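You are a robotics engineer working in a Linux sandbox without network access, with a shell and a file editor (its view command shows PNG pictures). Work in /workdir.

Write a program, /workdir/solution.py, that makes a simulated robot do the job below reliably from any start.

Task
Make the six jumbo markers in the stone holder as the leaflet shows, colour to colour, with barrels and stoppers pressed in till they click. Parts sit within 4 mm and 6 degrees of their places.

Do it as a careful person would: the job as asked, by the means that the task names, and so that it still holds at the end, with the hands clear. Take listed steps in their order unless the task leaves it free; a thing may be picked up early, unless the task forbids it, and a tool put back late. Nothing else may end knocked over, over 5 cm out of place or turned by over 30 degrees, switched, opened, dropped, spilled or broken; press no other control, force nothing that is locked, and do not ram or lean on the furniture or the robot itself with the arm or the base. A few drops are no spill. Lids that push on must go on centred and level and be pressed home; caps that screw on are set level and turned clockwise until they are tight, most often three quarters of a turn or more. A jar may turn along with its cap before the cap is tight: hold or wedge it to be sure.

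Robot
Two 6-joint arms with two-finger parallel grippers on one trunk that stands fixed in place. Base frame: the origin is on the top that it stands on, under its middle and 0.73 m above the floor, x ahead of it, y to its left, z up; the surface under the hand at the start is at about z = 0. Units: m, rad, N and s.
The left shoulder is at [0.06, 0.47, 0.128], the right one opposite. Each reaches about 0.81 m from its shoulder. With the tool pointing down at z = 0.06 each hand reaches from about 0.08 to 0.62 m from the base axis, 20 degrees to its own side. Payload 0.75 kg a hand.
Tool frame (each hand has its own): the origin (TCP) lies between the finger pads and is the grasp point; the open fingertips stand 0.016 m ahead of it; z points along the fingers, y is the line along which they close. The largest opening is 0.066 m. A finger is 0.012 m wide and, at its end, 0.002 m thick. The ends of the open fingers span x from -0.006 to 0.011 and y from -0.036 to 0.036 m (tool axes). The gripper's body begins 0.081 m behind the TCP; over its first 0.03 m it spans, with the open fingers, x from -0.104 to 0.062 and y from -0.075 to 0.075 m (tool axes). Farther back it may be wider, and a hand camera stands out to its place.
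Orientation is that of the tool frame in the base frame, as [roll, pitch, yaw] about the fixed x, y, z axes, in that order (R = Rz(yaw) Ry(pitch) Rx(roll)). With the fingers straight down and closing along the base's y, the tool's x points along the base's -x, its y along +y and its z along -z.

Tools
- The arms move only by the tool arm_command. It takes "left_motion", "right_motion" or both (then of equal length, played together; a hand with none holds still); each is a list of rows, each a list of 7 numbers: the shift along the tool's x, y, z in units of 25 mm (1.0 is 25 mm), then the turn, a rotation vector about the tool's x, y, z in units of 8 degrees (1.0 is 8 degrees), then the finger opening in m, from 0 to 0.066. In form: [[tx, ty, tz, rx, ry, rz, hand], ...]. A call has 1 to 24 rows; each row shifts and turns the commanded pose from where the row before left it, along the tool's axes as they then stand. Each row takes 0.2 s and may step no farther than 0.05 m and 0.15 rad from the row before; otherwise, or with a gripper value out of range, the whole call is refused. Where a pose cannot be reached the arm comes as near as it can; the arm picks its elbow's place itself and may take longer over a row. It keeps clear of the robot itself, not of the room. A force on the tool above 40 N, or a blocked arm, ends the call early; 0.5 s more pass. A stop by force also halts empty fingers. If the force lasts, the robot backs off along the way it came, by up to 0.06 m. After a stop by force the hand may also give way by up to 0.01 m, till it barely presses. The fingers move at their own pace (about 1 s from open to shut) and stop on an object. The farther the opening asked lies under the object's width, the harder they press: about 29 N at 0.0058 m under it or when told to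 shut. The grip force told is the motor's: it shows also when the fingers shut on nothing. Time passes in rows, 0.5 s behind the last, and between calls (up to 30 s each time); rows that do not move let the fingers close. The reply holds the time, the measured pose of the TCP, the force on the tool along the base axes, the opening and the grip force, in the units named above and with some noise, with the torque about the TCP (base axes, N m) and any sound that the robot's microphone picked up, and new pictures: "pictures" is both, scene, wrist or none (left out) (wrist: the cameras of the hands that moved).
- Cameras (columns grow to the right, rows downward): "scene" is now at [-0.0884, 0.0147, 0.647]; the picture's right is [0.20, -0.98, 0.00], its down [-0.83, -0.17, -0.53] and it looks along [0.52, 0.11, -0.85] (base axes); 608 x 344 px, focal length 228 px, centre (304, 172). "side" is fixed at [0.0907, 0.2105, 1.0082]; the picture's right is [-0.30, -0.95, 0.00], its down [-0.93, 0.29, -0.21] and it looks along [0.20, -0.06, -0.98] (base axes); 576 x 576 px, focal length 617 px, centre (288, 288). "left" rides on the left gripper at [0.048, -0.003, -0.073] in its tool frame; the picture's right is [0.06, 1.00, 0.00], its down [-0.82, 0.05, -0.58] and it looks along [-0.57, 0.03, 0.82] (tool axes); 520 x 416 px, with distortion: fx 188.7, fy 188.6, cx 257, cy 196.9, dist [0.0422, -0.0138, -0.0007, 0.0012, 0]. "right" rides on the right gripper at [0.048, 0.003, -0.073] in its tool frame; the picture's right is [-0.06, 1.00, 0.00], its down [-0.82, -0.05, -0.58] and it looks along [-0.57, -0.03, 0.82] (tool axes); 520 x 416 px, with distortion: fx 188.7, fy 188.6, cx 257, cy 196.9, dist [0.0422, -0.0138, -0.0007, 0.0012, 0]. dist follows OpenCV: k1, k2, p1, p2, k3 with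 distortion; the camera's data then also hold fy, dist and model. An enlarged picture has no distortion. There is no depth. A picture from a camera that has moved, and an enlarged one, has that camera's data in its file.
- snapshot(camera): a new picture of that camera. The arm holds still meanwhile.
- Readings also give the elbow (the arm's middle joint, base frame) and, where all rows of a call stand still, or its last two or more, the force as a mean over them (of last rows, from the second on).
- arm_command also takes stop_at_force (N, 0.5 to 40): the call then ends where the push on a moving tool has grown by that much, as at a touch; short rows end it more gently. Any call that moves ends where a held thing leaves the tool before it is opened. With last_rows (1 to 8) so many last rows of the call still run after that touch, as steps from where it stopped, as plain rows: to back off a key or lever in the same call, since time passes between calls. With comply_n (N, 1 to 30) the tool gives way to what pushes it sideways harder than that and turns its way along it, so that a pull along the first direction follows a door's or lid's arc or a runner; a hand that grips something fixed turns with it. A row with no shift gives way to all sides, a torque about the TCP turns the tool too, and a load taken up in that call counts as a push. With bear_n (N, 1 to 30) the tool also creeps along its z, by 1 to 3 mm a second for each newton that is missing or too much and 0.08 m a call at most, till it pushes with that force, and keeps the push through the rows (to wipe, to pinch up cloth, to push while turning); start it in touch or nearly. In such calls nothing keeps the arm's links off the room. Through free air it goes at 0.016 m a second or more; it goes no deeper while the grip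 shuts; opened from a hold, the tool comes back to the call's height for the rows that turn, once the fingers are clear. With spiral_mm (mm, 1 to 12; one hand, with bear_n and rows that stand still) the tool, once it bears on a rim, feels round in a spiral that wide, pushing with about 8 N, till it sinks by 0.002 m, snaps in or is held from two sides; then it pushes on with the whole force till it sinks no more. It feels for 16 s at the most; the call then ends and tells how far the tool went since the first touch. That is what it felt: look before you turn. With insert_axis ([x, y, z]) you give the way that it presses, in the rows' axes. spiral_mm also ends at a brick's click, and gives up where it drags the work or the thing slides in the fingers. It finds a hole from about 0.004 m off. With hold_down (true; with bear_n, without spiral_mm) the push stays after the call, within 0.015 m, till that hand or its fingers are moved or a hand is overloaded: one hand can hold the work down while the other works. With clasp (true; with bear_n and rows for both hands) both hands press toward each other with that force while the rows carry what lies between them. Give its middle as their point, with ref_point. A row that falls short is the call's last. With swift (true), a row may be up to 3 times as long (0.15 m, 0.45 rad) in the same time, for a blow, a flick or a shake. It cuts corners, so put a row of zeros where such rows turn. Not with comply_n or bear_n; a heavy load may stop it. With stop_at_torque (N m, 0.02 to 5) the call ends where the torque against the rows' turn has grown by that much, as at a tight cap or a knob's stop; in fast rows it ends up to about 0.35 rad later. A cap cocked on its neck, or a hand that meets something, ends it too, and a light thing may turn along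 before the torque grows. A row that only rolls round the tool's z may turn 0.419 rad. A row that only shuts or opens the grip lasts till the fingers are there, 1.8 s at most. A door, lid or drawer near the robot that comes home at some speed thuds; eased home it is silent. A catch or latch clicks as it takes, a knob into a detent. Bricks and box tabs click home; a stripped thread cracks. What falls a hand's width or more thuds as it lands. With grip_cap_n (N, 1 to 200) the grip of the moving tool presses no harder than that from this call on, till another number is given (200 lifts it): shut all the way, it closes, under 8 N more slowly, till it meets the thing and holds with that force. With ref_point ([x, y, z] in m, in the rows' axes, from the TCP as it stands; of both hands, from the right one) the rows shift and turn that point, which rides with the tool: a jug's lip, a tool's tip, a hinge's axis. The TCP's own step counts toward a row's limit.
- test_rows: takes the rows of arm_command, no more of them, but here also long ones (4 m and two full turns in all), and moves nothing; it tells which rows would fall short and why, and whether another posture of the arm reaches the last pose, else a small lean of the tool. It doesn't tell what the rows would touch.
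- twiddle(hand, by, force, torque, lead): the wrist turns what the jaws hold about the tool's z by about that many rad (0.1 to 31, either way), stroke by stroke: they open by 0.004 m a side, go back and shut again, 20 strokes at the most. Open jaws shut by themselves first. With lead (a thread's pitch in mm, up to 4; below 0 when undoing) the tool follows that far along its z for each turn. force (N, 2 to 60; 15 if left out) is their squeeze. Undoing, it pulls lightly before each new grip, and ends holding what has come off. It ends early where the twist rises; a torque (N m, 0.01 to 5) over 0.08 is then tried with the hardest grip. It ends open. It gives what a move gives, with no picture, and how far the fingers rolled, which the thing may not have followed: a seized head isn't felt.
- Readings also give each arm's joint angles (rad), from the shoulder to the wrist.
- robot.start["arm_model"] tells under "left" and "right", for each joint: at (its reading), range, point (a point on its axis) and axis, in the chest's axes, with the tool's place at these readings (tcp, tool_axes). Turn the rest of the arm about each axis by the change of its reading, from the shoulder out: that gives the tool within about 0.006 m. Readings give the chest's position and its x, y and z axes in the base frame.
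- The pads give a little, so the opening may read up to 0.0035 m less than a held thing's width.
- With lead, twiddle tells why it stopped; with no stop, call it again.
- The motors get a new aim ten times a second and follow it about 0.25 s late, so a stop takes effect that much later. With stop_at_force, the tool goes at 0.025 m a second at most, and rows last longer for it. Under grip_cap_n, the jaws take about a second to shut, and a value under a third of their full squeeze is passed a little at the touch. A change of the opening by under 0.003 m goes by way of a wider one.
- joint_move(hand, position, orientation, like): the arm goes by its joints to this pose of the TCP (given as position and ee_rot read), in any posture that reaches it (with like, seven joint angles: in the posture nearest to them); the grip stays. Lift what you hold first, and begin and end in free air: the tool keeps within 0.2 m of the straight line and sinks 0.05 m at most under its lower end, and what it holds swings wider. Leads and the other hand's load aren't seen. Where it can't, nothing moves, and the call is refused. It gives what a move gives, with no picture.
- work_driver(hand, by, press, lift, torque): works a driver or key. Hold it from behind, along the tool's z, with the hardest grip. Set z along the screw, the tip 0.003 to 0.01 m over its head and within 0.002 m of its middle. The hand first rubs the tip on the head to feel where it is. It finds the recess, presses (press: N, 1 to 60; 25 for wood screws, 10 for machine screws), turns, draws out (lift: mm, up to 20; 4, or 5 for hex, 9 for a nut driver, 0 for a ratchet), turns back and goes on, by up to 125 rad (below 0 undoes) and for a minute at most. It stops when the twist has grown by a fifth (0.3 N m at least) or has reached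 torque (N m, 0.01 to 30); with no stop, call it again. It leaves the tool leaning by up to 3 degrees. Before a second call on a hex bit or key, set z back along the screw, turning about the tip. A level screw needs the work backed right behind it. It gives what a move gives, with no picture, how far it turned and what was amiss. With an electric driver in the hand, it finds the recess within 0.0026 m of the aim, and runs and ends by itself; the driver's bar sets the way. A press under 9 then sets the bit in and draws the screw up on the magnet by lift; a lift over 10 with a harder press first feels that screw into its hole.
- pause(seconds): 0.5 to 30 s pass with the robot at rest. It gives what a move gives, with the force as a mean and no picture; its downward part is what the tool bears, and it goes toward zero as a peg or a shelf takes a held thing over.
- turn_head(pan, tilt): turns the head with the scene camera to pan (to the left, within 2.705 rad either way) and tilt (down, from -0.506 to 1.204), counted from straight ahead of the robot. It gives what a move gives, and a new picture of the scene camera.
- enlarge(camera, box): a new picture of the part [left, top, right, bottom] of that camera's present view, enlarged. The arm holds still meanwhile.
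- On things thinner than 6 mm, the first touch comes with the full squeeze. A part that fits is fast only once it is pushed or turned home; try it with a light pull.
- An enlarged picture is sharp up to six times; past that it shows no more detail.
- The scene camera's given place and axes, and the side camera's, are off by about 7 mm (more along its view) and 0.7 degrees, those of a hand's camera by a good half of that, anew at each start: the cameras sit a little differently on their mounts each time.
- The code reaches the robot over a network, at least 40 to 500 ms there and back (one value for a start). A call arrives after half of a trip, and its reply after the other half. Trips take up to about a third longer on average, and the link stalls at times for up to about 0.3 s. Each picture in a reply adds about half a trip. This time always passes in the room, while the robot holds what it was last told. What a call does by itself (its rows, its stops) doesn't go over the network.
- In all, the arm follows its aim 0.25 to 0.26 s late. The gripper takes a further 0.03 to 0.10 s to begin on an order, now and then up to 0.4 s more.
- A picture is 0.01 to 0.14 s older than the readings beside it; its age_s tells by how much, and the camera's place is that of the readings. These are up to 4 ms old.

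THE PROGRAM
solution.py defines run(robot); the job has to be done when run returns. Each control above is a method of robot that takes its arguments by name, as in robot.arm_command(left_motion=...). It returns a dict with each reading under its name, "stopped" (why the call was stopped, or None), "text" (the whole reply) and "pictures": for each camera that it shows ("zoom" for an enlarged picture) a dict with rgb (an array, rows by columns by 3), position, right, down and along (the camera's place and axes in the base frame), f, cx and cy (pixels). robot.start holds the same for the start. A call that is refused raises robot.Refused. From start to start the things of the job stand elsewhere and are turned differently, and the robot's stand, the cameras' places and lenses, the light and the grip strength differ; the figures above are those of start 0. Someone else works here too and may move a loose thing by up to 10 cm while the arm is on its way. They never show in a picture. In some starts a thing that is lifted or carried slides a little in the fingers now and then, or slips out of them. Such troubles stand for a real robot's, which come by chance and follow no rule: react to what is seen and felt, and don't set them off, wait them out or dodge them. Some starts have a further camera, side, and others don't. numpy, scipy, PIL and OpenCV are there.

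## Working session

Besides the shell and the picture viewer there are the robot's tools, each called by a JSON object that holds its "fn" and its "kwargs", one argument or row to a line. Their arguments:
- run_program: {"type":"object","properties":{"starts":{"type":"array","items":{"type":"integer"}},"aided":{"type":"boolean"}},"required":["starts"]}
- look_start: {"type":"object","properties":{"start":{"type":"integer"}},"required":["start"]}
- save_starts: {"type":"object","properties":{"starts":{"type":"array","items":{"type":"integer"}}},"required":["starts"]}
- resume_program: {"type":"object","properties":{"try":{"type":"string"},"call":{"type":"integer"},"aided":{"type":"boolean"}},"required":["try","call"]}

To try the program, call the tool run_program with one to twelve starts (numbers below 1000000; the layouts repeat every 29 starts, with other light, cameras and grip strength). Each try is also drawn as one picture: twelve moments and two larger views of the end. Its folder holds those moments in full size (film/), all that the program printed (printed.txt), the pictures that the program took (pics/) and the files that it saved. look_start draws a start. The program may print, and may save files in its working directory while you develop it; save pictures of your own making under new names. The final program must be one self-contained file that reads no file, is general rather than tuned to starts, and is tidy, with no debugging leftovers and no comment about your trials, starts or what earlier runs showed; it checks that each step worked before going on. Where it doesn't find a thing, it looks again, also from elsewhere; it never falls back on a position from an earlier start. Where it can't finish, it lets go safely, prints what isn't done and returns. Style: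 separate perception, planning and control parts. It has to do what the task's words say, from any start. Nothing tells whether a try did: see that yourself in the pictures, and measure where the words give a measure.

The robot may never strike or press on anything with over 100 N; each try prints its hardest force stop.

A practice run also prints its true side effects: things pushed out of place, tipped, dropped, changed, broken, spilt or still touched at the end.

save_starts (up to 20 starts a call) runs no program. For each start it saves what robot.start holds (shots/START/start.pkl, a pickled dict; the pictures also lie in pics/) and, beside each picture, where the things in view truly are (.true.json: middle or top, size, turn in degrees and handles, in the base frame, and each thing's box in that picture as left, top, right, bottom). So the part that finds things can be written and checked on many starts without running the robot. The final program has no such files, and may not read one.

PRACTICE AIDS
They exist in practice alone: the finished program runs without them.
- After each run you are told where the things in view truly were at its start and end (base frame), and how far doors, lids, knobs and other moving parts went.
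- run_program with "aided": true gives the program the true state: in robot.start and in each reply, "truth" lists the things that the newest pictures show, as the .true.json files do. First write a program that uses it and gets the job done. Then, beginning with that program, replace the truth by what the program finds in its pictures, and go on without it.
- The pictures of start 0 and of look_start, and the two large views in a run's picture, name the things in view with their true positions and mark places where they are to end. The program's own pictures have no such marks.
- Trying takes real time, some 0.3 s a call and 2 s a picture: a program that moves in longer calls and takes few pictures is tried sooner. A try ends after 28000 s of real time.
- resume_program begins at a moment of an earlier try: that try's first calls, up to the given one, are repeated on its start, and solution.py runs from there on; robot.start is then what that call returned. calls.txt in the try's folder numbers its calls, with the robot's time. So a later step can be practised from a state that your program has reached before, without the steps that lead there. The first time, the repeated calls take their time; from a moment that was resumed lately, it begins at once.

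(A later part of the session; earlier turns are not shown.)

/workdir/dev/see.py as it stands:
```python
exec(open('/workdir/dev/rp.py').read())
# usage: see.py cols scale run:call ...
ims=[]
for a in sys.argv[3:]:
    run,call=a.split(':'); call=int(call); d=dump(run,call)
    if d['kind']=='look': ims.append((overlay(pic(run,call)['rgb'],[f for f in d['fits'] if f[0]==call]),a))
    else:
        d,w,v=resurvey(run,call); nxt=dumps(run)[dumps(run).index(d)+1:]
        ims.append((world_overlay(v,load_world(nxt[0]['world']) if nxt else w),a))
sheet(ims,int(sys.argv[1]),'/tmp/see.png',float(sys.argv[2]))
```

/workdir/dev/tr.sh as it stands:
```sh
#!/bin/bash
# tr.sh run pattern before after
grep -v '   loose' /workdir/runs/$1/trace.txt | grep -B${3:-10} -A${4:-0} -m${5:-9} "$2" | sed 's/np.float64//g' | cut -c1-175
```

{"fn": "run_program", "kwargs": {
  "starts": [1019,1020,1021,1022,1023,1024,1025,1026,1027,1028,1029,1030]
}}

```text
start 1019: the program crashed; ended at 966 s after 686 calls; force stops 0; side effects: none; picture: runs/017_start1019/film.png
truly, at the start (base frame, m): stone marker holder middle [0.206, 0.028, 0.02], turned -28.0 degrees; red ink core middle [0.36, -0.309, 0.047], turned -90.0 degrees; orange ink core middle [0.408, -0.309, 0.047], turned -90.0 degrees; yellow ink core middle [0.36, -0.213, 0.047], turned -90.0 degrees; green ink core middle [0.408, -0.261, 0.047], turned -90.0 degrees; blue ink core middle [0.36, -0.261, 0.047], turned -90.0 degrees; purple ink core middle [0.408, -0.213, 0.047], turned -90.0 degrees; red marker barrel middle [0.37, 0.239, 0.071], turned -121.0 degrees; red end stopper middle [0.459, -0.295, 0.011], turned 90.0 degrees; orange marker barrel middle [0.353, 0.305, 0.071], turned -121.0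 degrees; orange end stopper middle [0.375, -0.125, 0.011], turned -41.0 degrees; yellow marker barrel middle [0.346, 0.198, 0.071], turned -121.0 degrees; yellow end stopper middle [0.475, -0.247, 0.011], turned 48.0 degrees; green marker barrel middle [0.305, 0.222, 0.071], turned -121.0 degrees; green end stopper middle [0.389, -0.045, 0.011], turned 0.0 degrees; blue marker barrel middle [0.395, 0.28, 0.071], turned -121.0 degrees
truly, at the end (base frame, m): stone marker holder middle [0.206, 0.028, 0.02], turned -28.0 degrees; red ink core middle [0.149, -0.241, 0.043], turned -84.0 degrees; orange ink core middle [0.149, 0.059, 0.087], turned -54.0 degrees; yellow ink core middle [0.186, 0.038, 0.087], turned -17.0 degrees; green ink core middle [0.224, 0.019, 0.087], turned -86.0 degrees; blue ink core middle [0.261, 0.0, 0.087], turned -87.0 degrees; purple ink core middle [0.298, -0.02, 0.087], turned -74.0 degrees; red marker barrel middle [0.113, 0.078, 0.075], turned -170.0 degrees; red end stopper middle [0.459, -0.295, 0.011], turned 90.0 degrees; orange marker barrel middle [0.15, 0.059, 0.075], turned 134.0 degrees; orange end stopper middle [0.375, -0.125, 0.011], turned -41.0 degrees; yellow marker barrel middle [0.187, 0.038, 0.075], turned 123.0 degrees; yellow end stopper middle [0.475, -0.247, 0.011], turned 48.0 degrees; green marker barrel middle [0.224, 0.019, 0.075], turned 119.0 degrees; green end stopper middle [0.389, -0.045, 0.011], turned 0.0 degrees; blue marker barrel middle [0.262, -0.001, 0.075], turned -156.0 degrees
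the red ink core is not where it was; looking again
no way to move the red ink core; looking again
no way to move the red ink core; looking again
no way to move the red ink core; looking again
no way to move the red ink core; looking again
no way to move the red ink core; looking again
no way to move the red ink core; looking again
no way to move the red ink core; looking again
no way to move the red ink core; looking again
no way to move the red ink core; looking again
no way to move the red ink core; looking again
no way to move the red ink core; looking again
no way to move the red ink core; looking again
no way to move the red ink core; looking again
Not fitted: red ink core, red stopper, orange stopper, yellow stopper, green stopper, blue stopper, purple stopper
Traceback (most recent call last):
  File "solution.py", line 1857, in fit
    taking = self.planner.plan(part, shunned)
  File "solution.py", line 1339, in plan
    raise Trouble(f"no way to move the {part.name}")
<run_path>.Trouble: no way to move the red ink core

During handling of the above exception, another exception occurred:

Traceback (most recent call last):
  File "solution.py", line 1898, in run
    job.work()
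    ~~~~~~~~^^
  File "solution.py", line 1890, in work
    self.fit(part)
    ~~~~~~~~^^^^^^
  File "solution.py", line 1869, in fit
    dev_limit()  # DEV
    ~~~~~~~~~^^
  File "solution.py", line 1975, in dev_limit
    if TROUBLES[0]>=MAXT[0]: raise SystemError('dev limit')
                             ^^^^^^^^^^^^^^^^^^^^^^^^^^^^^^
SystemError: dev limit

start 1020: the program ran to its end; ended at 1191 s after 901 calls; force stops 0; side effects: none; picture: runs/017_start1020/film.png
truly, at the start (base frame, m): stone marker holder middle [0.184, 0.129, 0.02], turned -44.0 degrees; red ink core middle [0.347, -0.153, 0.047], turned -90.0 degrees; orange ink core middle [0.395, -0.153, 0.047], turned -90.0 degrees; yellow ink core middle [0.347, -0.057, 0.047], turned -90.0 degrees; green ink core middle [0.395, -0.105, 0.047], turned -90.0 degrees; blue ink core middle [0.347, -0.105, 0.047], turned -90.0 degrees; purple ink core middle [0.395, -0.057, 0.047], turned -90.0 degrees; red marker barrel middle [0.364, 0.372, 0.071], turned -126.0 degrees; red end stopper middle [0.421, 0.032, 0.011], turned 36.0 degrees; orange marker barrel middle [0.353, 0.44, 0.071], turned -126.0 degrees; orange end stopper middle [0.372, 0.041, 0.011], turned 75.0 degrees; yellow marker barrel middle [0.335, 0.334, 0.071], turned -126.0 degrees; yellow end stopper middle [0.466, -0.167, 0.011], turned -137.0 degrees; green marker barrel middle [0.296, 0.362, 0.071], turned -126.0 degrees; green end stopper middle [0.309, -0.212, 0.011], turned -177.0 degrees; blue marker barrel middle [0.392, 0.411, 0.071], turned -126.0 degrees
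truly, at the end (base frame, m): stone marker holder middle [0.184, 0.129, 0.02], turned -44.0 degrees; red ink core middle [0.108, 0.2, 0.087], turned -137.0 degrees; orange ink core middle [0.139, 0.173, 0.087], turned -83.0 degrees; yellow ink core middle [0.168, 0.144, 0.087], turned -87.0 degrees; green ink core middle [0.2, 0.114, 0.087], turned -96.0 degrees; blue ink core middle [0.228, 0.085, 0.087], turned -89.0 degrees; purple ink core middle [0.259, 0.054, 0.087], turned -105.0 degrees; red marker barrel middle [0.108, 0.201, 0.075], turned -163.0 degrees; red end stopper middle [0.108, 0.201, 0.142], turned 6.0 degrees; orange marker barrel middle [0.139, 0.173, 0.075], turned 95.0 degrees; orange end stopper middle [0.139, 0.173, 0.142], turned 102.0 degrees; yellow marker barrel middle [0.169, 0.143, 0.075], turned -9.0 degrees; yellow end stopper middle [0.169, 0.144, 0.142], turned -45.0 degrees; green marker barrel middle [0.199, 0.114, 0.075], turned 15.0 degrees; green end stopper middle [0.2, 0.114, 0.142], turned 163.0 degrees; blue marker barrel middle [0.229, 0.085, 0.075], turned 16.0 degrees
the barrel rack is not where it was; looking again
the holder is not where it was; looking again
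the barrel rack is not where it was; looking again
the holder is not where it was; looking again
the barrel rack is not where it was; looking again
the holder is not where it was; looking again
the barrel rack is not where it was; looking again
All six markers are made.

start 1021: the program ran to its end; ended at 1611 s after 1234 calls; force stops 0; side effects: none; picture: runs/017_start1021/film.png
truly, at the start (base frame, m): stone marker holder middle [0.285, 0.157, 0.02], turned -95.0 degrees; red ink core middle [0.347, -0.153, 0.047], turned -90.0 degrees; orange ink core middle [0.395, -0.153, 0.047], turned -90.0 degrees; yellow ink core middle [0.347, -0.057, 0.047], turned -90.0 degrees; green ink core middle [0.395, -0.105, 0.047], turned -90.0 degrees; blue ink core middle [0.347, -0.105, 0.047], turned -90.0 degrees; purple ink core middle [0.395, -0.057, 0.047], turned -90.0 degrees; red marker barrel middle [0.398, 0.437, 0.071], turned -96.0 degrees; red end stopper middle [0.189, -0.085, 0.011], turned 60.0 degrees; orange marker barrel middle [0.355, 0.489, 0.071], turned -96.0 degrees; orange end stopper middle [0.456, -0.117, 0.011], turned 135.0 degrees; yellow marker barrel middle [0.393, 0.389, 0.071], turned -96.0 degrees; yellow end stopper middle [0.183, 0.084, 0.011], turned -47.0 degrees; green marker barrel middle [0.345, 0.394, 0.071], turned -96.0 degrees; green end stopper middle [0.212, -0.217, 0.011], turned 57.0 degrees; blue marker barrel middle [0.403, 0.484, 0.071], turned -96.0 degrees
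truly, at the end (base frame, m): stone marker holder middle [0.285, 0.157, 0.02], turned -95.0 degrees; red ink core middle [0.294, 0.26, 0.087], turned -36.0 degrees; orange ink core middle [0.291, 0.22, 0.087], turned -49.0 degrees; yellow ink core middle [0.287, 0.179, 0.087], turned -57.0 degrees; green ink core middle [0.283, 0.138, 0.087], turned -122.0 degrees; blue ink core middle [0.28, 0.093, 0.087], turned -79.0 degrees; purple ink core middle [0.276, 0.052, 0.087], turned -88.0 degrees; red marker barrel middle [0.294, 0.261, 0.075], turned -124.0 degrees; red end stopper middle [0.293, 0.26, 0.142], turned 3.0 degrees; orange marker barrel middle [0.29, 0.22, 0.075], turned -44.0 degrees; orange end stopper middle [0.29, 0.22, 0.142], turned -126.0 degrees; yellow marker barrel middle [0.287, 0.178, 0.075], turned -44.0 degrees; yellow end stopper middle [0.287, 0.178, 0.142], turned -64.0 degrees; green marker barrel middle [0.284, 0.137, 0.075], turned -58.0 degrees; green end stopper middle [0.284, 0.138, 0.142], turned 156.0 degrees; blue marker barrel middle [0.28, 0.094, 0.075], turned -57.0 degrees
the holder is not where it was; looking again
the holder is not where it was; looking again
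the left hand met something on its way down; looking again
the left hand met something on its way down; looking again
the left hand met something on its way down; looking again
the left hand met something on its way down; looking again
the left hand met something on its way down; looking again
the left hand met something on its way down; looking again
the left hand met something on its way down; looking again
All six markers are made.

start 1022: the program crashed; ended at 1360 s after 933 calls; force stops 0; side effects: none; picture: runs/017_start1022/film.png
truly, at the start (base frame, m): stone marker holder middle [0.168, 0.159, 0.02], turned -49.0 degrees; red ink core middle [0.349, -0.162, 0.047], turned -94.0 degrees; orange ink core middle [0.397, -0.165, 0.047], turned -94.0 degrees; yellow ink core middle [0.355, -0.066, 0.047], turned -94.0 degrees; green ink core middle [0.4, -0.117, 0.047], turned -94.0 degrees; blue ink core middle [0.352, -0.114, 0.047], turned -94.0 degrees; purple ink core middle [0.403, -0.069, 0.047], turned -94.0 degrees; red marker barrel middle [0.393, 0.322, 0.071], turned -82.0 degrees; red end stopper middle [0.23, -0.006, 0.011], turned 151.0 degrees; orange marker barrel middle [0.339, 0.362, 0.071], turned -82.0 degrees; orange end stopper middle [0.199, -0.15, 0.011], turned 6.0 degrees; yellow marker barrel middle [0.4, 0.274, 0.071], turned -82.0 degrees; yellow end stopper middle [0.334, -0.202, 0.011], turned -23.0 degrees; green marker barrel middle [0.353, 0.267, 0.071], turned -82.0 degrees; green end stopper middle [0.203, -0.072, 0.011], turned -56.0 degrees; blue marker barrel middle [0.387, 0.369, 0.071], turned -82.0 degrees
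truly, at the end (base frame, m): stone marker holder middle [0.168, 0.159, 0.02], turned -49.0 degrees; red ink core middle [0.1, 0.24, 0.087], turned -55.0 degrees; orange ink core middle [0.128, 0.207, 0.087], turned -130.0 degrees; yellow ink core middle [0.155, 0.175, 0.087], turned -93.0 degrees; green ink core middle [0.182, 0.144, 0.087], turned -86.0 degrees; blue ink core middle [0.21, 0.111, 0.087], turned -88.0 degrees; purple ink core middle [0.236, 0.08, 0.087], turned -96.0 degrees; red marker barrel middle [0.1, 0.239, 0.075], turned -173.0 degrees; red end stopper middle [0.099, 0.239, 0.142], turned 79.0 degrees; orange marker barrel middle [0.127, 0.207, 0.075], turned -124.0 degrees; orange end stopper middle [0.127, 0.207, 0.142], turned 31.0 degrees; yellow marker barrel middle [0.154, 0.175, 0.075], turned 100.0 degrees; yellow end stopper middle [0.334, -0.202, 0.011], turned -23.0 degrees; green marker barrel middle [0.182, 0.143, 0.075], turned -88.0 degrees; green end stopper middle [0.182, 0.143, 0.142], turned -104.0 degrees; blue marker barrel middle [0.209, 0.111, 0.075], turned -135.0 degrees
the orange stopper is not where it was; looking again
the yellow stopper is not where it was; looking again
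no way to move the yellow stopper; looking again
no way to move the yellow stopper; looking again
no way to move the yellow stopper; looking again
no way to move the yellow stopper; looking again
no way to move the yellow stopper; looking again
no way to move the yellow stopper; looking again
no way to move the yellow stopper; looking again
no way to move the yellow stopper; looking again
no way to move the yellow stopper; looking again
no way to move the yellow stopper; looking again
no way to move the yellow stopper; looking again
no way to move the yellow stopper; looking again
Not fitted: yellow stopper
Traceback (most recent call last):
  File "solution.py", line 1857, in fit
    taking = self.planner.plan(part, shunned)
  File "solution.py", line 1339, in plan
    raise Trouble(f"no way to move the {part.name}")
<run_path>.Trouble: no way to move the yellow stopper

During handling of the above exception, another exception occurred:

Traceback (most recent call last):
  File "solution.py", line 1898, in run
    job.work()
    ~~~~~~~~^^
  File "solution.py", line 1890, in work
    self.fit(part)
    ~~~~~~~~^^^^^^
  File "solution.py", line 1869, in fit
    dev_limit()  # DEV
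    ~~~~~~~~~^^
  File "solution.py", line 1975, in dev_limit
    if TROUBLES[0]>=MAXT[0]: raise SystemError('dev limit')
                             ^^^^^^^^^^^^^^^^^^^^^^^^^^^^^^
SystemError: dev limit

start 1023: the program ran to its end; ended at 1272 s after 865 calls; force stops 0; side effects: none; picture: runs/017_start1023/film.png
truly, at the start (base frame, m): stone marker holder middle [0.321, 0.02, 0.02], turned -78.0 degrees; red ink core middle [0.363, -0.304, 0.047], turned -85.0 degrees; orange ink core middle [0.411, -0.3, 0.047], turned -85.0 degrees; yellow ink core middle [0.355, -0.208, 0.047], turned -85.0 degrees; green ink core middle [0.407, -0.252, 0.047], turned -85.0 degrees; blue ink core middle [0.359, -0.256, 0.047], turned -85.0 degrees; purple ink core middle [0.403, -0.204, 0.047], turned -85.0 degrees; red marker barrel middle [0.313, 0.29, 0.071], turned -93.0 degrees; red end stopper middle [0.468, -0.326, 0.011], turned 118.0 degrees; orange marker barrel middle [0.267, 0.341, 0.071], turned -93.0 degrees; orange end stopper middle [0.202, 0.024, 0.011], turned 50.0 degrees; yellow marker barrel middle [0.31, 0.242, 0.071], turned -93.0 degrees; yellow end stopper middle [0.208, -0.29, 0.011], turned 111.0 degrees; green marker barrel middle [0.262, 0.245, 0.071], turned -93.0 degrees; green end stopper middle [0.212, -0.069, 0.011], turned 73.0 degrees; blue marker barrel middle [0.315, 0.338, 0.071], turned -93.0 degrees
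truly, at the end (base frame, m): stone marker holder middle [0.321, 0.02, 0.02], turned -78.0 degrees; red ink core middle [0.301, 0.124, 0.087], turned -82.0 degrees; orange ink core middle [0.307, 0.081, 0.087], turned -79.0 degrees; yellow ink core middle [0.317, 0.042, 0.087], turned -45.0 degrees; green ink core middle [0.326, -0.001, 0.087], turned -115.0 degrees; blue ink core middle [0.334, -0.041, 0.087], turned -54.0 degrees; purple ink core middle [0.345, -0.083, 0.087], turned -47.0 degrees; red marker barrel middle [0.3, 0.123, 0.075], turned -145.0 degrees; red end stopper middle [0.301, 0.124, 0.142], turned 96.0 degrees; orange marker barrel middle [0.308, 0.082, 0.075], turned -118.0 degrees; orange end stopper middle [0.308, 0.082, 0.142], turned 67.0 degrees; yellow marker barrel middle [0.317, 0.042, 0.075], turned -157.0 degrees; yellow end stopper middle [0.316, 0.042, 0.142], turned 170.0 degrees; green marker barrel middle [0.325, -0.001, 0.075], turned -71.0 degrees; green end stopper middle [0.325, -0.001, 0.142], turned 88.0 degrees; blue marker barrel middle [0.335, -0.041, 0.075], turned -120.0 degrees
the holder is not where it was; looking again
the holder is not where it was; looking again
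the holder is not where it was; looking again
All six markers are made.

start 1024: the program ran to its end; ended at 1212 s after 949 calls; force stops 0; side effects: none; picture: runs/017_start1024/film.png
truly, at the start (base frame, m): stone marker holder middle [0.283, 0.05, 0.02], turned -90.0 degrees; red ink core middle [0.284, -0.25, 0.047], turned -87.0 degrees; orange ink core middle [0.332, -0.248, 0.047], turned -87.0 degrees; yellow ink core middle [0.279, -0.154, 0.047], turned -87.0 degrees; green ink core middle [0.329, -0.2, 0.047], turned -87.0 degrees; blue ink core middle [0.281, -0.202, 0.047], turned -87.0 degrees; purple ink core middle [0.326, -0.152, 0.047], turned -87.0 degrees; red marker barrel middle [0.196, 0.308, 0.071], turned -127.0 degrees; red end stopper middle [0.208, -0.022, 0.011], turned -105.0 degrees; orange marker barrel middle [0.187, 0.375, 0.071], turned -127.0 degrees; orange end stopper middle [0.256, -0.313, 0.011], turned -33.0 degrees; yellow marker barrel middle [0.167, 0.27, 0.071], turned -127.0 degrees; yellow end stopper middle [0.347, -0.063, 0.011], turned -105.0 degrees; green marker barrel middle [0.129, 0.299, 0.071], turned -127.0 degrees; green end stopper middle [0.406, 0.03, 0.011], turned -19.0 degrees; blue marker barrel middle [0.225, 0.346, 0.071], turned -127.0 degrees
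truly, at the end (base frame, m): stone marker holder middle [0.283, 0.05, 0.02], turned -90.0 degrees; red ink core middle [0.283, 0.155, 0.087], turned -106.0 degrees; orange ink core middle [0.282, 0.113, 0.087], turned -106.0 degrees; yellow ink core middle [0.284, 0.071, 0.087], turned -37.0 degrees; green ink core middle [0.283, 0.029, 0.087], turned -106.0 degrees; blue ink core middle [0.284, -0.012, 0.087], turned -74.0 degrees; purple ink core middle [0.283, -0.055, 0.087], turned -49.0 degrees; red marker barrel middle [0.283, 0.155, 0.075], turned -147.0 degrees; red end stopper middle [0.283, 0.156, 0.142], turned -121.0 degrees; orange marker barrel middle [0.282, 0.113, 0.075], turned -104.0 degrees; orange end stopper middle [0.282, 0.113, 0.142], turned -55.0 degrees; yellow marker barrel middle [0.283, 0.071, 0.075], turned -132.0 degrees; yellow end stopper middle [0.283, 0.07, 0.142], turned 176.0 degrees; green marker barrel middle [0.283, 0.029, 0.075], turned -92.0 degrees; green end stopper middle [0.283, 0.03, 0.142], turned -29.0 degrees; blue marker barrel middle [0.283, -0.013, 0.075], turned 164.0 degrees
the right hand met something on its way down; looking again
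All six markers are made.

start 1025: the program ran to its end; ended at 952 s after 791 calls; force stops 0; side effects: none; picture: runs/017_start1025/film.png
truly, at the start (base frame, m): stone marker holder middle [0.167, 0.11, 0.02], turned 108.0 degrees; red ink core middle [0.314, -0.205, 0.047], turned -84.0 degrees; orange ink core middle [0.361, -0.199, 0.047], turned -84.0 degrees; yellow ink core middle [0.303, -0.109, 0.047], turned -84.0 degrees; green ink core middle [0.356, -0.152, 0.047], turned -84.0 degrees; blue ink core middle [0.308, -0.157, 0.047], turned -84.0 degrees; purple ink core middle [0.351, -0.104, 0.047], turned -84.0 degrees; red marker barrel middle [0.357, 0.276, 0.071], turned -77.0 degrees; red end stopper middle [0.361, -0.29, 0.01], turned 5.0 degrees; orange marker barrel middle [0.299, 0.312, 0.071], turned -77.0 degrees; orange end stopper middle [0.28, 0.145, 0.011], turned -143.0 degrees; yellow marker barrel middle [0.367, 0.229, 0.071], turned -77.0 degrees; yellow end stopper middle [0.279, 0.107, 0.011], turned -17.0 degrees; green marker barrel middle [0.32, 0.218, 0.071], turned -77.0 degrees; green end stopper middle [0.466, -0.176, 0.011], turned 101.0 degrees; blue marker barrel middle [0.346, 0.323, 0.071], turned -77.0 degrees
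truly, at the end (base frame, m): stone marker holder middle [0.167, 0.11, 0.02], turned 108.0 degrees; red ink core middle [0.2, 0.01, 0.087], turned -80.0 degrees; orange ink core middle [0.187, 0.05, 0.087], turned -24.0 degrees; yellow ink core middle [0.174, 0.091, 0.087], turned -81.0 degrees; green ink core middle [0.162, 0.13, 0.087], turned -94.0 degrees; blue ink core middle [0.149, 0.17, 0.087], turned -80.0 degrees; purple ink core middle [0.136, 0.208, 0.087], turned -92.0 degrees; red marker barrel middle [0.2, 0.01, 0.075], turned -65.0 degrees; red end stopper middle [0.2, 0.011, 0.142], turned -30.0 degrees; orange marker barrel middle [0.187, 0.05, 0.075], turned -102.0 degrees; orange end stopper middle [0.187, 0.049, 0.142], turned -116.0 degrees; yellow marker barrel middle [0.174, 0.09, 0.075], turned -139.0 degrees; yellow end stopper middle [0.174, 0.09, 0.142], turned -14.0 degrees; green marker barrel middle [0.161, 0.13, 0.075], turned -81.0 degrees; green end stopper middle [0.161, 0.131, 0.142], turned -172.0 degrees; blue marker barrel middle [0.148, 0.169, 0.075], turned -118.0 degrees
All six markers are made.

start 1026: the program ran to its end; ended at 925 s after 815 calls; force stops 0; side effects: none; picture: runs/017_start1026/film.png
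truly, at the start (base frame, m): stone marker holder middle [0.239, 0.028, 0.02], turned -159.0 degrees; red ink core middle [0.347, -0.203, 0.047], turned -90.0 degrees; orange ink core middle [0.395, -0.203, 0.047], turned -90.0 degrees; yellow ink core middle [0.347, -0.107, 0.047], turned -90.0 degrees; green ink core middle [0.395, -0.155, 0.047], turned -90.0 degrees; blue ink core middle [0.347, -0.155, 0.047], turned -90.0 degrees; purple ink core middle [0.395, -0.107, 0.047], turned -90.0 degrees; red marker barrel middle [0.286, 0.346, 0.071], turned -105.0 degrees; red end stopper middle [0.395, -0.243, 0.011], turned 113.0 degrees; orange marker barrel middle [0.252, 0.404, 0.071], turned -105.0 degrees; orange end stopper middle [0.194, 0.139, 0.011], turned -165.0 degrees; yellow marker barrel middle [0.274, 0.299, 0.071], turned -105.0 degrees; yellow end stopper middle [0.416, -0.037, 0.011], turned -44.0 degrees; green marker barrel middle [0.228, 0.311, 0.071], turned -105.0 degrees; green end stopper middle [0.45, -0.174, 0.011], turned -41.0 degrees; blue marker barrel middle [0.298, 0.392, 0.071], turned -105.0 degrees
truly, at the end (base frame, m): stone marker holder middle [0.239, 0.028, 0.02], turned -159.0 degrees; red ink core middle [0.338, 0.065, 0.087], turned -41.0 degrees; orange ink core middle [0.298, 0.051, 0.087], turned -90.0 degrees; yellow ink core middle [0.26, 0.035, 0.087], turned -38.0 degrees; green ink core middle [0.22, 0.021, 0.087], turned -84.0 degrees; blue ink core middle [0.181, 0.006, 0.087], turned -41.0 degrees; purple ink core middle [0.14, -0.007, 0.087], turned -56.0 degrees; red marker barrel middle [0.338, 0.065, 0.075], turned -145.0 degrees; red end stopper middle [0.338, 0.065, 0.142], turned 90.0 degrees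; orange marker barrel middle [0.298, 0.05, 0.075], turned -111.0 degrees; orange end stopper middle [0.299, 0.049, 0.142], turned -102.0 degrees; yellow marker barrel middle [0.259, 0.035, 0.075], turned -111.0 degrees; yellow end stopper middle [0.259, 0.035, 0.142], turned -21.0 degrees; green marker barrel middle [0.22, 0.021, 0.075], turned -116.0 degrees; green end stopper middle [0.22, 0.021, 0.142], turned 22.0 degrees; blue marker barrel middle [0.18, 0.006, 0.075], turned -125.0 degrees
the right hand met something on its way down; looking again
All six markers are made.

start 1027: the program ran to its end; ended at 1601 s after 963 calls; force stops 0; side effects: none; picture: runs/017_start1027/film.png
truly, at the start (base frame, m): stone marker holder middle [0.201, 0.151, 0.02], turned 180.0 degrees; red ink core middle [0.352, -0.142, 0.047], turned -91.0 degrees; orange ink core middle [0.4, -0.143, 0.047], turned -91.0 degrees; yellow ink core middle [0.354, -0.046, 0.047], turned -91.0 degrees; green ink core middle [0.401, -0.095, 0.047], turned -91.0 degrees; blue ink core middle [0.353, -0.094, 0.047], turned -91.0 degrees; purple ink core middle [0.402, -0.047, 0.047], turned -91.0 degrees; red marker barrel middle [0.382, 0.378, 0.071], turned -91.0 degrees; red end stopper middle [0.37, 0.093, 0.011], turned -49.0 degrees; orange marker barrel middle [0.335, 0.427, 0.071], turned -91.0 degrees; orange end stopper middle [0.472, -0.09, 0.011], turned -166.0 degrees; yellow marker barrel middle [0.381, 0.33, 0.071], turned -91.0 degrees; yellow end stopper middle [0.178, -0.155, 0.011], turned 162.0 degrees; green marker barrel middle [0.333, 0.331, 0.071], turned -91.0 degrees; green end stopper middle [0.201, -0.082, 0.011], turned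 54.0 degrees; blue marker barrel middle [0.383, 0.426, 0.071], turned -91.0 degrees
truly, at the end (base frame, m): stone marker holder middle [0.201, 0.151, 0.02], turned 180.0 degrees; red ink core middle [0.305, 0.15, 0.087], turned -91.0 degrees; orange ink core middle [0.264, 0.152, 0.087], turned -108.0 degrees; yellow ink core middle [0.221, 0.151, 0.087], turned -95.0 degrees; green ink core middle [0.181, 0.152, 0.087], turned -116.0 degrees; blue ink core middle [0.137, 0.15, 0.087], turned -92.0 degrees; purple ink core middle [0.097, 0.153, 0.087], turned -105.0 degrees; red marker barrel middle [0.306, 0.15, 0.075], turned -143.0 degrees; red end stopper middle [0.306, 0.15, 0.142], turned 23.0 degrees; orange marker barrel middle [0.264, 0.151, 0.075], turned -106.0 degrees; orange end stopper middle [0.264, 0.152, 0.142], turned 180.0 degrees; yellow marker barrel middle [0.222, 0.151, 0.075], turned -128.0 degrees; yellow end stopper middle [0.223, 0.151, 0.142], turned -176.0 degrees; green marker barrel middle [0.18, 0.151, 0.075], turned -131.0 degrees; green end stopper middle [0.18, 0.151, 0.142], turned 5.0 degrees; blue marker barrel middle [0.137, 0.151, 0.075], turned -113.0 degrees
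the holder is not where it was; looking again
the holder is not where it was; looking again
the holder is not where it was; looking again
the holder is not where it was; looking again
the holder is not where it was; looking again
the holder is not where it was; looking again
the holder is not where it was; looking again
the holder is not where it was; looking again
All six markers are made.

start 1028: the program crashed; ended at 872 s after 754 calls; force stops 0; side effects: none; picture: runs/017_start1028/film.png
truly, at the start (base frame, m): stone marker holder middle [0.195, 0.065, 0.02], turned 104.0 degrees; red ink core middle [0.288, -0.283, 0.047], turned -102.0 degrees; orange ink core middle [0.335, -0.292, 0.047], turned -102.0 degrees; yellow ink core middle [0.307, -0.189, 0.047], turned -102.0 degrees; green ink core middle [0.345, -0.245, 0.047], turned -102.0 degrees; blue ink core middle [0.298, -0.236, 0.047], turned -102.0 degrees; purple ink core middle [0.354, -0.198, 0.047], turned -102.0 degrees; red marker barrel middle [0.231, 0.32, 0.071], turned -116.0 degrees; red end stopper middle [0.367, 0.019, 0.011], turned 26.0 degrees; orange marker barrel middle [0.209, 0.384, 0.071], turned -116.0 degrees; orange end stopper middle [0.18, -0.301, 0.011], turned 138.0 degrees; yellow marker barrel middle [0.211, 0.277, 0.071], turned -116.0 degrees; yellow end stopper middle [0.464, -0.265, 0.011], turned -85.0 degrees; green marker barrel middle [0.167, 0.297, 0.071], turned -116.0 degrees; green end stopper middle [0.369, -0.025, 0.011], turned -56.0 degrees; blue marker barrel middle [0.252, 0.363, 0.071], turned -116.0 degrees
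truly, at the end (base frame, m): stone marker holder middle [0.195, 0.065, 0.02], turned 104.0 degrees; red ink core middle [0.22, -0.036, 0.087], turned -42.0 degrees; orange ink core middle [0.209, 0.004, 0.087], turned -82.0 degrees; yellow ink core middle [0.201, 0.045, 0.087], turned -113.0 degrees; green ink core middle [0.189, 0.086, 0.087], turned -90.0 degrees; blue ink core middle [0.181, 0.126, 0.087], turned -111.0 degrees; purple ink core middle [0.17, 0.168, 0.087], turned -102.0 degrees; red marker barrel middle [0.22, -0.037, 0.075], turned -154.0 degrees; red end stopper middle [0.22, -0.037, 0.142], turned 26.0 degrees; orange marker barrel middle [0.21, 0.004, 0.075], turned -130.0 degrees; orange end stopper middle [0.178, -0.304, 0.011], turned 140.0 degrees; yellow marker barrel middle [0.2, 0.045, 0.075], turned -139.0 degrees; yellow end stopper middle [0.2, 0.045, 0.142], turned -78.0 degrees; green marker barrel middle [0.19, 0.086, 0.075], turned -167.0 degrees; green end stopper middle [0.19, 0.087, 0.142], turned -87.0 degrees; blue marker barrel middle [0.18, 0.126, 0.075], turned -153.0 degrees
no way to move the orange stopper; looking again
no way to move the orange stopper; looking again
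no way to move the orange stopper; looking again
no way to move the orange stopper; looking again
no way to move the orange stopper; looking again
no way to move the orange stopper; looking again
no way to move the orange stopper; looking again
no way to move the orange stopper; looking again
no way to move the blue stopper; looking again
no way to move the blue stopper; looking again
no way to move the blue stopper; looking again
no way to move the blue stopper; looking again
no way to move the blue stopper; looking again
no way to move the blue stopper; looking again
Not fitted: orange stopper, blue stopper, purple stopper
Traceback (most recent call last):
  File "solution.py", line 1857, in fit
    taking = self.planner.plan(part, shunned)
  File "solution.py", line 1339, in plan
    raise Trouble(f"no way to move the {part.name}")
<run_path>.Trouble: no way to move the blue stopper

During handling of the above exception, another exception occurred:

Traceback (most recent call last):
  File "solution.py", line 1898, in run
    job.work()
    ~~~~~~~~^^
  File "solution.py", line 1890, in work
    self.fit(part)
    ~~~~~~~~^^^^^^
  File "solution.py", line 1869, in fit
    dev_limit()  # DEV
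    ~~~~~~~~~^^
  File "solution.py", line 1975, in dev_limit
    if TROUBLES[0]>=MAXT[0]: raise SystemError('dev limit')
                             ^^^^^^^^^^^^^^^^^^^^^^^^^^^^^^
SystemError: dev limit

start 1029: the program crashed; ended at 1992 s after 1305 calls; force stops 0; side effects: none; picture: runs/017_start1029/film.png
truly, at the start (base frame, m): stone marker holder middle [0.168, 0.178, 0.02], turned 144.0 degrees; red ink core middle [0.316, -0.162, 0.047], turned -89.0 degrees; orange ink core middle [0.364, -0.161, 0.047], turned -89.0 degrees; yellow ink core middle [0.314, -0.066, 0.047], turned -89.0 degrees; green ink core middle [0.363, -0.113, 0.047], turned -89.0 degrees; blue ink core middle [0.315, -0.114, 0.047], turned -89.0 degrees; purple ink core middle [0.362, -0.065, 0.047], turned -89.0 degrees; red marker barrel middle [0.348, 0.384, 0.071], turned -107.0 degrees; red end stopper middle [0.44, -0.109, 0.011], turned -57.0 degrees; orange marker barrel middle [0.316, 0.444, 0.071], turned -107.0 degrees; orange end stopper middle [0.354, -0.246, 0.01], turned -1.0 degrees; yellow marker barrel middle [0.334, 0.338, 0.071], turned -107.0 degrees; yellow end stopper middle [0.429, 0.1, 0.011], turned 43.0 degrees; green marker barrel middle [0.288, 0.352, 0.071], turned -107.0 degrees; green end stopper middle [0.194, 0.021, 0.011], turned -26.0 degrees; blue marker barrel middle [0.362, 0.43, 0.071], turned -107.0 degrees
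truly, at the end (base frame, m): stone marker holder middle [0.168, 0.178, 0.02], turned 144.0 degrees; red ink core middle [0.254, 0.116, 0.087], turned -126.0 degrees; orange ink core middle [0.22, 0.141, 0.087], turned -100.0 degrees; yellow ink core middle [0.184, 0.165, 0.087], turned -80.0 degrees; green ink core middle [0.151, 0.188, 0.087], turned -76.0 degrees; blue ink core middle [0.117, 0.215, 0.087], turned -97.0 degrees; purple ink core middle [0.083, 0.239, 0.087], turned -130.0 degrees; red marker barrel middle [0.253, 0.116, 0.075], turned -143.0 degrees; red end stopper middle [0.253, 0.116, 0.142], turned 10.0 degrees; orange marker barrel middle [0.219, 0.141, 0.075], turned -145.0 degrees; orange end stopper middle [0.219, 0.141, 0.142], turned -85.0 degrees; yellow marker barrel middle [0.185, 0.165, 0.075], turned -154.0 degrees; yellow end stopper middle [0.185, 0.165, 0.142], turned -6.0 degrees; green marker barrel middle [0.151, 0.189, 0.075], turned -170.0 degrees; green end stopper middle [0.15, 0.188, 0.142], turned -5.0 degrees; blue marker barrel middle [0.117, 0.214, 0.075], turned -180.0 degrees
the right hand met something on its way down; looking again
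the right hand met something on its way down; looking again
the right hand met something on its way down; looking again
the right hand met something on its way down; looking again
the right hand met something on its way down; looking again
the right hand met something on its way down; looking again
the right hand met something on its way down; looking again
the right hand met something on its way down; looking again
the left hand met something on its way down; looking again
the right hand met something on its way down; looking again
the left hand met something on its way down; looking again
the right hand met something on its way down; looking again
the left hand met something on its way down; looking again
the left hand met something on its way down; looking again
Not fitted: purple stopper
Traceback (most recent call last):
  File "solution.py", line 1860, in fit
    hand.take(part, taking.grip)
    ~~~~~~~~~^^^^^^^^^^^^^^^^^^^
  File "solution.py", line 1648, in take
    arm.lower(goal(), PINCH, 0.0025)
    ~~~~~~~~~^^^^^^^^^^^^^^^^^^^^^^^
  File "solution.py", line 1491, in lower
    raise Trouble(f"the {self.side} hand met something on its way down")
<run_path>.Trouble: the left hand met something on its way down

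During handling of the above exception, another exception occurred:

Traceback (most recent call last):
  File "solution.py", line 1898, in run
    job.work()
    ~~~~~~~~^^
  File "solution.py", line 1890, in work
    self.fit(part)
    ~~~~~~~~^^^^^^
  File "solution.py", line 1869, in fit
    dev_limit()  # DEV
    ~~~~~~~~~^^
  File "solution.py", line 1975, in dev_limit
    if TROUBLES[0]>=MAXT[0]: raise SystemError('dev limit')
                             ^^^^^^^^^^^^^^^^^^^^^^^^^^^^^^
SystemError: dev limit

start 1030: the program ran to its end; ended at 1303 s after 1090 calls; force stops 0; side effects: none; picture: runs/017_start1030/film.png
truly, at the start (base frame, m): stone marker holder middle [0.204, 0.175, 0.02], turned -49.0 degrees; red ink core middle [0.347, -0.153, 0.047], turned -90.0 degrees; orange ink core middle [0.395, -0.153, 0.047], turned -90.0 degrees; yellow ink core middle [0.347, -0.057, 0.047], turned -90.0 degrees; green ink core middle [0.395, -0.105, 0.047], turned -90.0 degrees; blue ink core middle [0.347, -0.105, 0.047], turned -90.0 degrees; purple ink core middle [0.395, -0.057, 0.047], turned -90.0 degrees; red marker barrel middle [0.381, 0.43, 0.071], turned -64.0 degrees; red end stopper middle [0.424, 0.06, 0.011], turned 32.0 degrees; orange marker barrel middle [0.317, 0.452, 0.071], turned -64.0 degrees; orange end stopper middle [0.389, 0.242, 0.011], turned 166.0 degrees; yellow marker barrel middle [0.402, 0.387, 0.071], turned -64.0 degrees; yellow end stopper middle [0.156, -0.157, 0.011], turned -19.0 degrees; green marker barrel middle [0.359, 0.366, 0.071], turned -64.0 degrees; green end stopper middle [0.417, -0.199, 0.011], turned 52.0 degrees; blue marker barrel middle [0.36, 0.473, 0.071], turned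 -64.0 degrees
truly, at the end (base frame, m): stone marker holder middle [0.204, 0.175, 0.02], turned -49.0 degrees; red ink core middle [0.135, 0.254, 0.087], turned -90.0 degrees; orange ink core middle [0.163, 0.222, 0.087], turned -71.0 degrees; yellow ink core middle [0.189, 0.19, 0.087], turned -81.0 degrees; green ink core middle [0.219, 0.16, 0.087], turned -167.0 degrees; blue ink core middle [0.246, 0.126, 0.087], turned -82.0 degrees; purple ink core middle [0.273, 0.094, 0.087], turned -108.0 degrees; red marker barrel middle [0.135, 0.254, 0.075], turned -150.0 degrees; red end stopper middle [0.135, 0.254, 0.142], turned 13.0 degrees; orange marker barrel middle [0.163, 0.223, 0.075], turned -88.0 degrees; orange end stopper middle [0.163, 0.222, 0.142], turned -168.0 degrees; yellow marker barrel middle [0.19, 0.191, 0.075], turned -98.0 degrees; yellow end stopper middle [0.189, 0.19, 0.142], turned 8.0 degrees; green marker barrel middle [0.218, 0.16, 0.075], turned -48.0 degrees; green end stopper middle [0.417, -0.199, 0.011], turned 52.0 degrees; blue marker barrel middle [0.245, 0.127, 0.075], turned -97.0 degrees
the core rack is not where it was; looking again
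the holder is not where it was; looking again
the left hand met something on its way down; looking again
the left hand met something on its way down; looking again
no way to move the green stopper; looking again
no way to move the green stopper; looking again
no way to move the green stopper; looking again
the green stopper is not where it was; looking again
the green stopper is not where it was; looking again
Not fitted: green stopper
```

```bash
cd /workdir; mkdir -p old/src_017; cp src/*.py old/src_017/
for s in 1019 1020 1021 1022 1023 1024 1025 1026 1027 1028 1029 1030; do echo "$s replanput $(grep -c 'REPLAN put' runs/017_start$s/trace.txt) replantake $(grep -c 'REPLAN take' runs/017_start$s/trace.txt) seek $(grep -c SEEK runs/017_start$s/trace.txt) stopped $(grep -c 'stopped' runs/017_start$s/trace.txt) heard: $(grep -o 'heard: .*' runs/017_start$s/trace.txt | sort | uniq -c | tr '\n' ' ')"; done; dev/tr.sh 017_start1019 "TROUBLE the red ink" 14 8 1; grep -n "red ink core" runs/017_start1019/trace.txt | grep -v loose | cut -c1-150 | head -20
```

```text
1019 replanput 1 replantake 0 seek 2 stopped 0 heard:       6 heard: snap 
1020 replanput 0 replantake 0 seek 0 stopped 0 heard:       1 heard: pop      13 heard: snap 
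1021 replanput 2 replantake 1 seek 0 stopped 0 heard:      12 heard: snap 
1022 replanput 2 replantake 0 seek 1 stopped 0 heard:      11 heard: snap 
1023 replanput 0 replantake 0 seek 0 stopped 0 heard:      12 heard: snap 
1024 replanput 0 replantake 0 seek 0 stopped 0 heard:      12 heard: snap 
1025 replanput 0 replantake 0 seek 0 stopped 0 heard:      12 heard: snap 
1026 replanput 0 replantake 0 seek 0 stopped 0 heard:       1 heard: pop      12 heard: snap 
1027 replanput 1 replantake 0 seek 0 stopped 0 heard:       1 heard: pop      12 heard: snap 
1028 replanput 0 replantake 1 seek 0 stopped 0 heard:       9 heard: snap 
1029 replanput 1 replantake 0 seek 0 stopped 0 heard:      11 heard: snap 
1030 replanput 6 replantake 11 seek 0 stopped 0 heard:      11 heard: snap 
      [l #378 t=488.0 n=11 p=[163.4 161.3 478.6] e=[-0.67 -8.01 -6.33] a=1.7 f=[ 0.9 -0.7 -1. ] w=66.1]  
      [l #379 t=489.8 n=6 p=[ 39.9 135.  467.9] e=[-1.39 -3.31 -4.07] a=1.4 f=[ 1.   2.9 -3.8] w=66.1]  
  LOOK #380 left span 0.04
    locate holder 269 0.75 [ 2.62 -2.98  4.65] [ 0.38 -0.48 -0.64]
  found red ink core 0.73 [(0.73), (0.7), (0.5), (0.5), (0.5), (0.5), (0.5), (0.47)]
TAKE red ink core right 3.1 [ 0.15 -0.24  0.01] [-0.23  0.97 -0.  ]
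      [l #381 t=495.0 n=1 p=[ 41.2 164.7 494.9] e=[-3.09 -7.13 -6.74] a=1.9 f=[ 1.2  0.2 -3.4] w=66.1]  
      [l #382 t=500.4 n=24 p=[323.  473.7 494. ] e=[-0.45 -2.15  0.77] a=0.5 f=[3.8 0.  9.3] w=66.1]  
      [l #383 t=502.6 n=8 p=[324.3 474.8 260.6] e=[ 0.85 -1.05  0.09] a=0.5 f=[3.9 1.2 2.3] w=66.1]  
      [r #384 t=507.3 n=20 p=[ 153.9 -233.7  252.5] e=[0.71 0.19 0.26] a=0.5 f=[-0.7 -5.3 -2.7] w=26.7]  
      [r #385 t=509.3 n=7 p=[ 151.6 -243.9   75.7] e=[3.26 3.06 5.25] a=0.9 f=[-0.6  1.6  2.1] w=26.7]  
  LOOK #386 right span 0.04
    locate core rack 32 1.0 [-1.71  0.87 -0.24] [ 1.14 -2.42  0.16]
  found red ink core 0.24 [(0.24), (0.2), (0.2), (0.19), (0.17)]
TROUBLE the red ink core is not where it was
      [r #387 t=513.0 n=7 p=[ 154.8 -229.8  244.3] e=[-1.26  2.35 -8.03] a=1.4 f=[ 0.   1.4 -3.6] w=26.7]  
      [r #388 t=517.6 n=20 p=[ 322.9 -462.2  262.9] e=[ 0.15 -0.37 -0.81] a=0.7 f=[ 3.2 -0.1  2.5] w=26.7]  
SURVEY #393
  block holder [0.21 0.02 0.  ] 486 0.87 12
  block core rack [ 0.34 -0.27  0.  ] 303 0.95 5
  block barrel rack [0.36 0.24 0.  ] 96 1.0 0
  found red ink core 0.45 [(0.45), (0.39), (0.38), (0.38), (0.37), (0.34), (0.31), (0.24)]
  found red stopper 0.84 [(0.84), (0.67), (0.6), (0.5), (0.5), (0.44), (0.43), (0.38)]
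783:TAKE red ink core right 0.7 [ 0.37 -0.32  0.09] [0. 0. 1.]
789:    measure red ink core 81 0.94 [ 0.19  0.11 -0.05] [ 0. -0.  1.]
795:    measure red ink core 91 0.95 [-0.11 -0.11  0.01] [ 0. -0.  1.]
804:    measure red ink core 106 0.96 [-0.06  0.04  0.04] [-0. -0.  1.]
811:  took red ink core [-9.92 -0.14 -1.95] 33.903772952555116 [-0.56  0.   -0.83]
813:PUT red ink core right 0.3 final
817:    held kept red ink core 87 0.81 [-9.22  0.   -2.3 ] 33.22 [37.35 -0.5  68.81]
818:    held moved red ink core 87 0.81 [-9.21  0.01 -2.31] 33.21 [37.35 -0.5  68.81]
824:    held kept red ink core 78 0.72 [-9.13  0.02 -2.46] 33.14 [37.33 -0.42 68.71]
825:    held moved red ink core 19 0.9 [ 22.34  -1.11 -37.37] -22.6 [-10.32  -0.    41.1 ]
833:    held kept red ink core 68 0.63 [-9.13  0.02 -2.47] 33.14 [37.33 -0.41 68.71]
834:    held moved red ink core 19 0.9 [ 22.97  -1.12 -38.88] -22.6 [-9.69 -0.07 39.59]
879:  found red ink core 0.42 [np.float64(0.42), np.float64(0.39), np.float64(0.38), np.float64(0.38), np.float64(0.38), np.float64(0.37), np.float64(
1011:SEEK red ink core [ 0.15 -0.26  0.  ]
1044:  found red ink core 0.32 [np.float64(0.32), np.float64(0.27), np.float64(0.24), np.float64(0.23), np.float64(0.23), np.float64(0.23), np.float64
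1054:  found red ink core 0.0 [np.float64(0.0), np.float64(0.0), np.float64(0.0), np.float64(0.0), np.float64(0.0)]
1073:  found red ink core 0.41 [np.float64(0.41), np.float64(0.4), np.float64(0.38), np.float64(0.38), np.float64(0.37), np.float64(0.36), np.float64(
1098:  found red ink core 0.48 [np.float64(0.48), np.float64(0.46), np.float64(0.26), np.float64(0.26), np.float64(0.25), np.float64(0.0), np.float64(
1108:  found red ink core 0.35 [np.float64(0.35), np.float64(0.34), np.float64(0.32), np.float64(0.32), np.float64(0.26)]
1117:  found red ink core 0.28 [np.float64(0.28), np.float64(0.25), np.float64(0.24), np.float64(0.24), np.float64(0.22)]
```

```bash
cd /workdir; sed -n 811,872p runs/017_start1019/trace.txt | grep -v "   loose" | cut -c1-170; python3 dev/see.py 4 0.5 $(sed -n 811,872p runs/017_start1019/trace.txt | grep LOOK | awk '{print "017_start1019:" substr($2,2)}') 017_start1019:386
```

```text
  took red ink core [-9.92 -0.14 -1.95] 33.903772952555116 [-0.56  0.   -0.83]
      [r #313 t=361.3 n=3 p=[ 354.7 -316.9  121.4] e=[-3.26 -0.94 -6.88] a=1.1 f=[ 0.9  0.  -4.5] w=10.8]  
PUT red ink core right 0.3 final
      [r #314 t=363.4 n=7 p=[ 350.2 -318.5  315.1] e=[-4.5  -1.6  -4.69] a=0.4 f=[-2.7 -1.  -3.7] w=10.8]  
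      [r #315 t=367.0 n=15 p=[134.8  36.2 318.9] e=[ 0.02 -0.48 -0.91] a=0.8 f=[-2.7 -9.4 -6.3] w=10.8]  
  LOOK #316 right span 0.04
    held kept red ink core 87 0.81 [-9.22  0.   -2.3 ] 33.22 [37.35 -0.5  68.81]
    held moved red ink core 87 0.81 [-9.21  0.01 -2.31] 33.21 [37.35 -0.5  68.81]
    locate holder 95 0.81 [ 2.44 -0.07  7.67] [-0.4  -0.47 -0.73]
  offset right [ 8.47 -8.21  5.03] [ 0.56  1.44 -3.03]
      [r #317 t=369.6 n=3 p=[112.1  73.5 315.9] e=[-0.71 -1.1  -3.02] a=0.9 f=[ -2.7 -10.1  -5.9] w=10.8]  
      [r #318 t=370.8 n=3 p=[114.4  77.2 235.9] e=[  1.59   2.6  -14.72] a=1.8 f=[ 2.2 11.5  2.8] w=10.8]  
  LOOK #319 right span 0.012
    held kept red ink core 78 0.72 [-9.13  0.02 -2.46] 33.14 [37.33 -0.42 68.71]
    held moved red ink core 19 0.9 [ 22.34  -1.11 -37.37] -22.6 [-10.32  -0.    41.1 ]
    locate holder 117 0.97 [-0.56 -0.32 -4.06] [0.4  0.11 0.23]
  offset right [ 7.56 -8.39  1.52] [ 0.49  1.03 -3.26]
    measure red barrel 85 1.0 [-0.23  0.51 -0.02] [-0.01  0.01  1.  ]
      [r #320 t=373.2 n=1 p=[115.3  77.8 232.3] e=[  3.85   3.23 -13.47] a=1.8 f=[ 2.2 10.4  2.8] w=10.8]  
      [r #321 t=374.1 n=1 p=[113.1  77.3 228. ] e=[  3.85   3.39 -14.9 ] a=1.8 f=[ 2.1 11.7  3.6] w=10.8]  
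  lowered 0 [-0.22 -0.14 -0.92]
  LOOK #322 right span 0.004
    held kept red ink core 68 0.63 [-9.13  0.02 -2.47] 33.14 [37.33 -0.41 68.71]
    held moved red ink core 19 0.9 [ 22.97  -1.12 -38.88] -22.6 [-9.69 -0.07 39.59]
    locate holder 130 0.86 [-0.35 -0.04  0.02] [ 0.02  0.04 -0.  ]
  offset right [ 7.18 -8.42  1.58] [ 0.47  1.   -3.25]
    measure red barrel 85 0.81 [ 0.09  0.1  -0.03] [-0.    0.01  1.  ]
REPLAN put
      [r #323 t=381.2 n=18 p=[ 142.4 -255.5  227.6] e=[ 0.5 -1.8 -0.5] a=0.3 f=[1.1 1.7 3.3] w=10.8]  
      [r #324 t=382.6 n=4 p=[ 141.2 -253.4  123.1] e=[-0.7   0.3   4.98] a=0.6 f=[0.6 0.  2.7] w=10.8]  
      [r #325 t=383.4 n=1 p=[ 142.5 -253.1  117.1] e=[0.6  0.6  3.98] a=0.7 f=[-0.8 -0.2  3.1] w=10.8]  
      [r #326 t=384.2 n=1 p=[ 142.5 -253.   111. ] e=[0.6  0.7  2.88] a=0.6 f=[-0.7 -0.2  2.9] w=10.8]  
      [r #327 t=385.0 n=1 p=[ 142.5 -252.5  106. ] e=[0.6  1.2  2.88] a=0.6 f=[ 0.6 -0.2  3.5] w=10.8]  
      [r #328 t=385.9 n=1 p=[ 142.8 -252.4  101.2] e=[0.9  1.3  3.08] a=0.6 f=[-0.4 -0.6  3.3] w=10.8]  
      [r #329 t=386.8 n=1 p=[ 142.9 -253.5   94.9] e=[1.   0.2  1.78] a=0.7 f=[1.  0.2 4. ] w=10.8]  
      [r #330 t=387.6 n=1 p=[ 143.2 -253.2   91.1] e=[1.3  0.5  2.98] a=0.7 f=[-1.1 -0.2  4. ] w=10.8]  
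      [r #331 t=388.4 n=1 p=[ 143.  -252.8   85.6] e=[1.1  0.9  2.48] a=0.6 f=[-1.  -0.1  3.2] w=10.8]  
      [r #332 t=389.3 n=1 p=[ 143.4 -252.9   80.9] e=[1.5  0.8  2.78] a=0.6 f=[0.7 0.  3.1] w=10.8]  
      [r #333 t=390.1 n=1 p=[ 144.8 -250.9   79.3] e=[2.9  2.8  6.18] a=1.2 f=[-1.1 -3.  10.3] w=10.8]  
      [r #334 t=390.9 n=1 p=[ 145.5 -249.7   79.1] e=[0.7 1.2 1.8] a=0.9 f=[-3.3 -5.8  5.2] w=10.8]  
      [r #335 t=392.1 n=1 p=[ 146.6 -250.4   78.1] e=[1.8 0.5 0.8] a=0.6 f=[-0.7 -0.3  0.3] w=26.6]  
      [r #336 t=393.1 n=2 p=[ 145.5 -254.   132.7] e=[ 0.7 -3.1 -4.6] a=0.7 f=[ 0.7  0.6 -4.1] w=26.6]  
      [r #337 t=394.8 n=5 p=[ 142.4 -254.8  257.7] e=[-3.1  -0.8  -6.19] a=0.8 f=[-1.9 -1.8 -4.1] w=26.6]  
      [r #338 t=398.8 n=17 p=[ 320.5 -460.6  260.6] e=[-2.25  1.23 -3.11] a=0.6 f=[-3.  -0.3 -4.4] w=26.6]  
SURVEY #343
  block holder [0.21 0.02 0.  ] 483 0.86 12
  block core rack [ 0.34 -0.27  0.  ] 303 0.95 5
  block barrel rack [0.36 0.24 0.  ] 96 1.0 0
```

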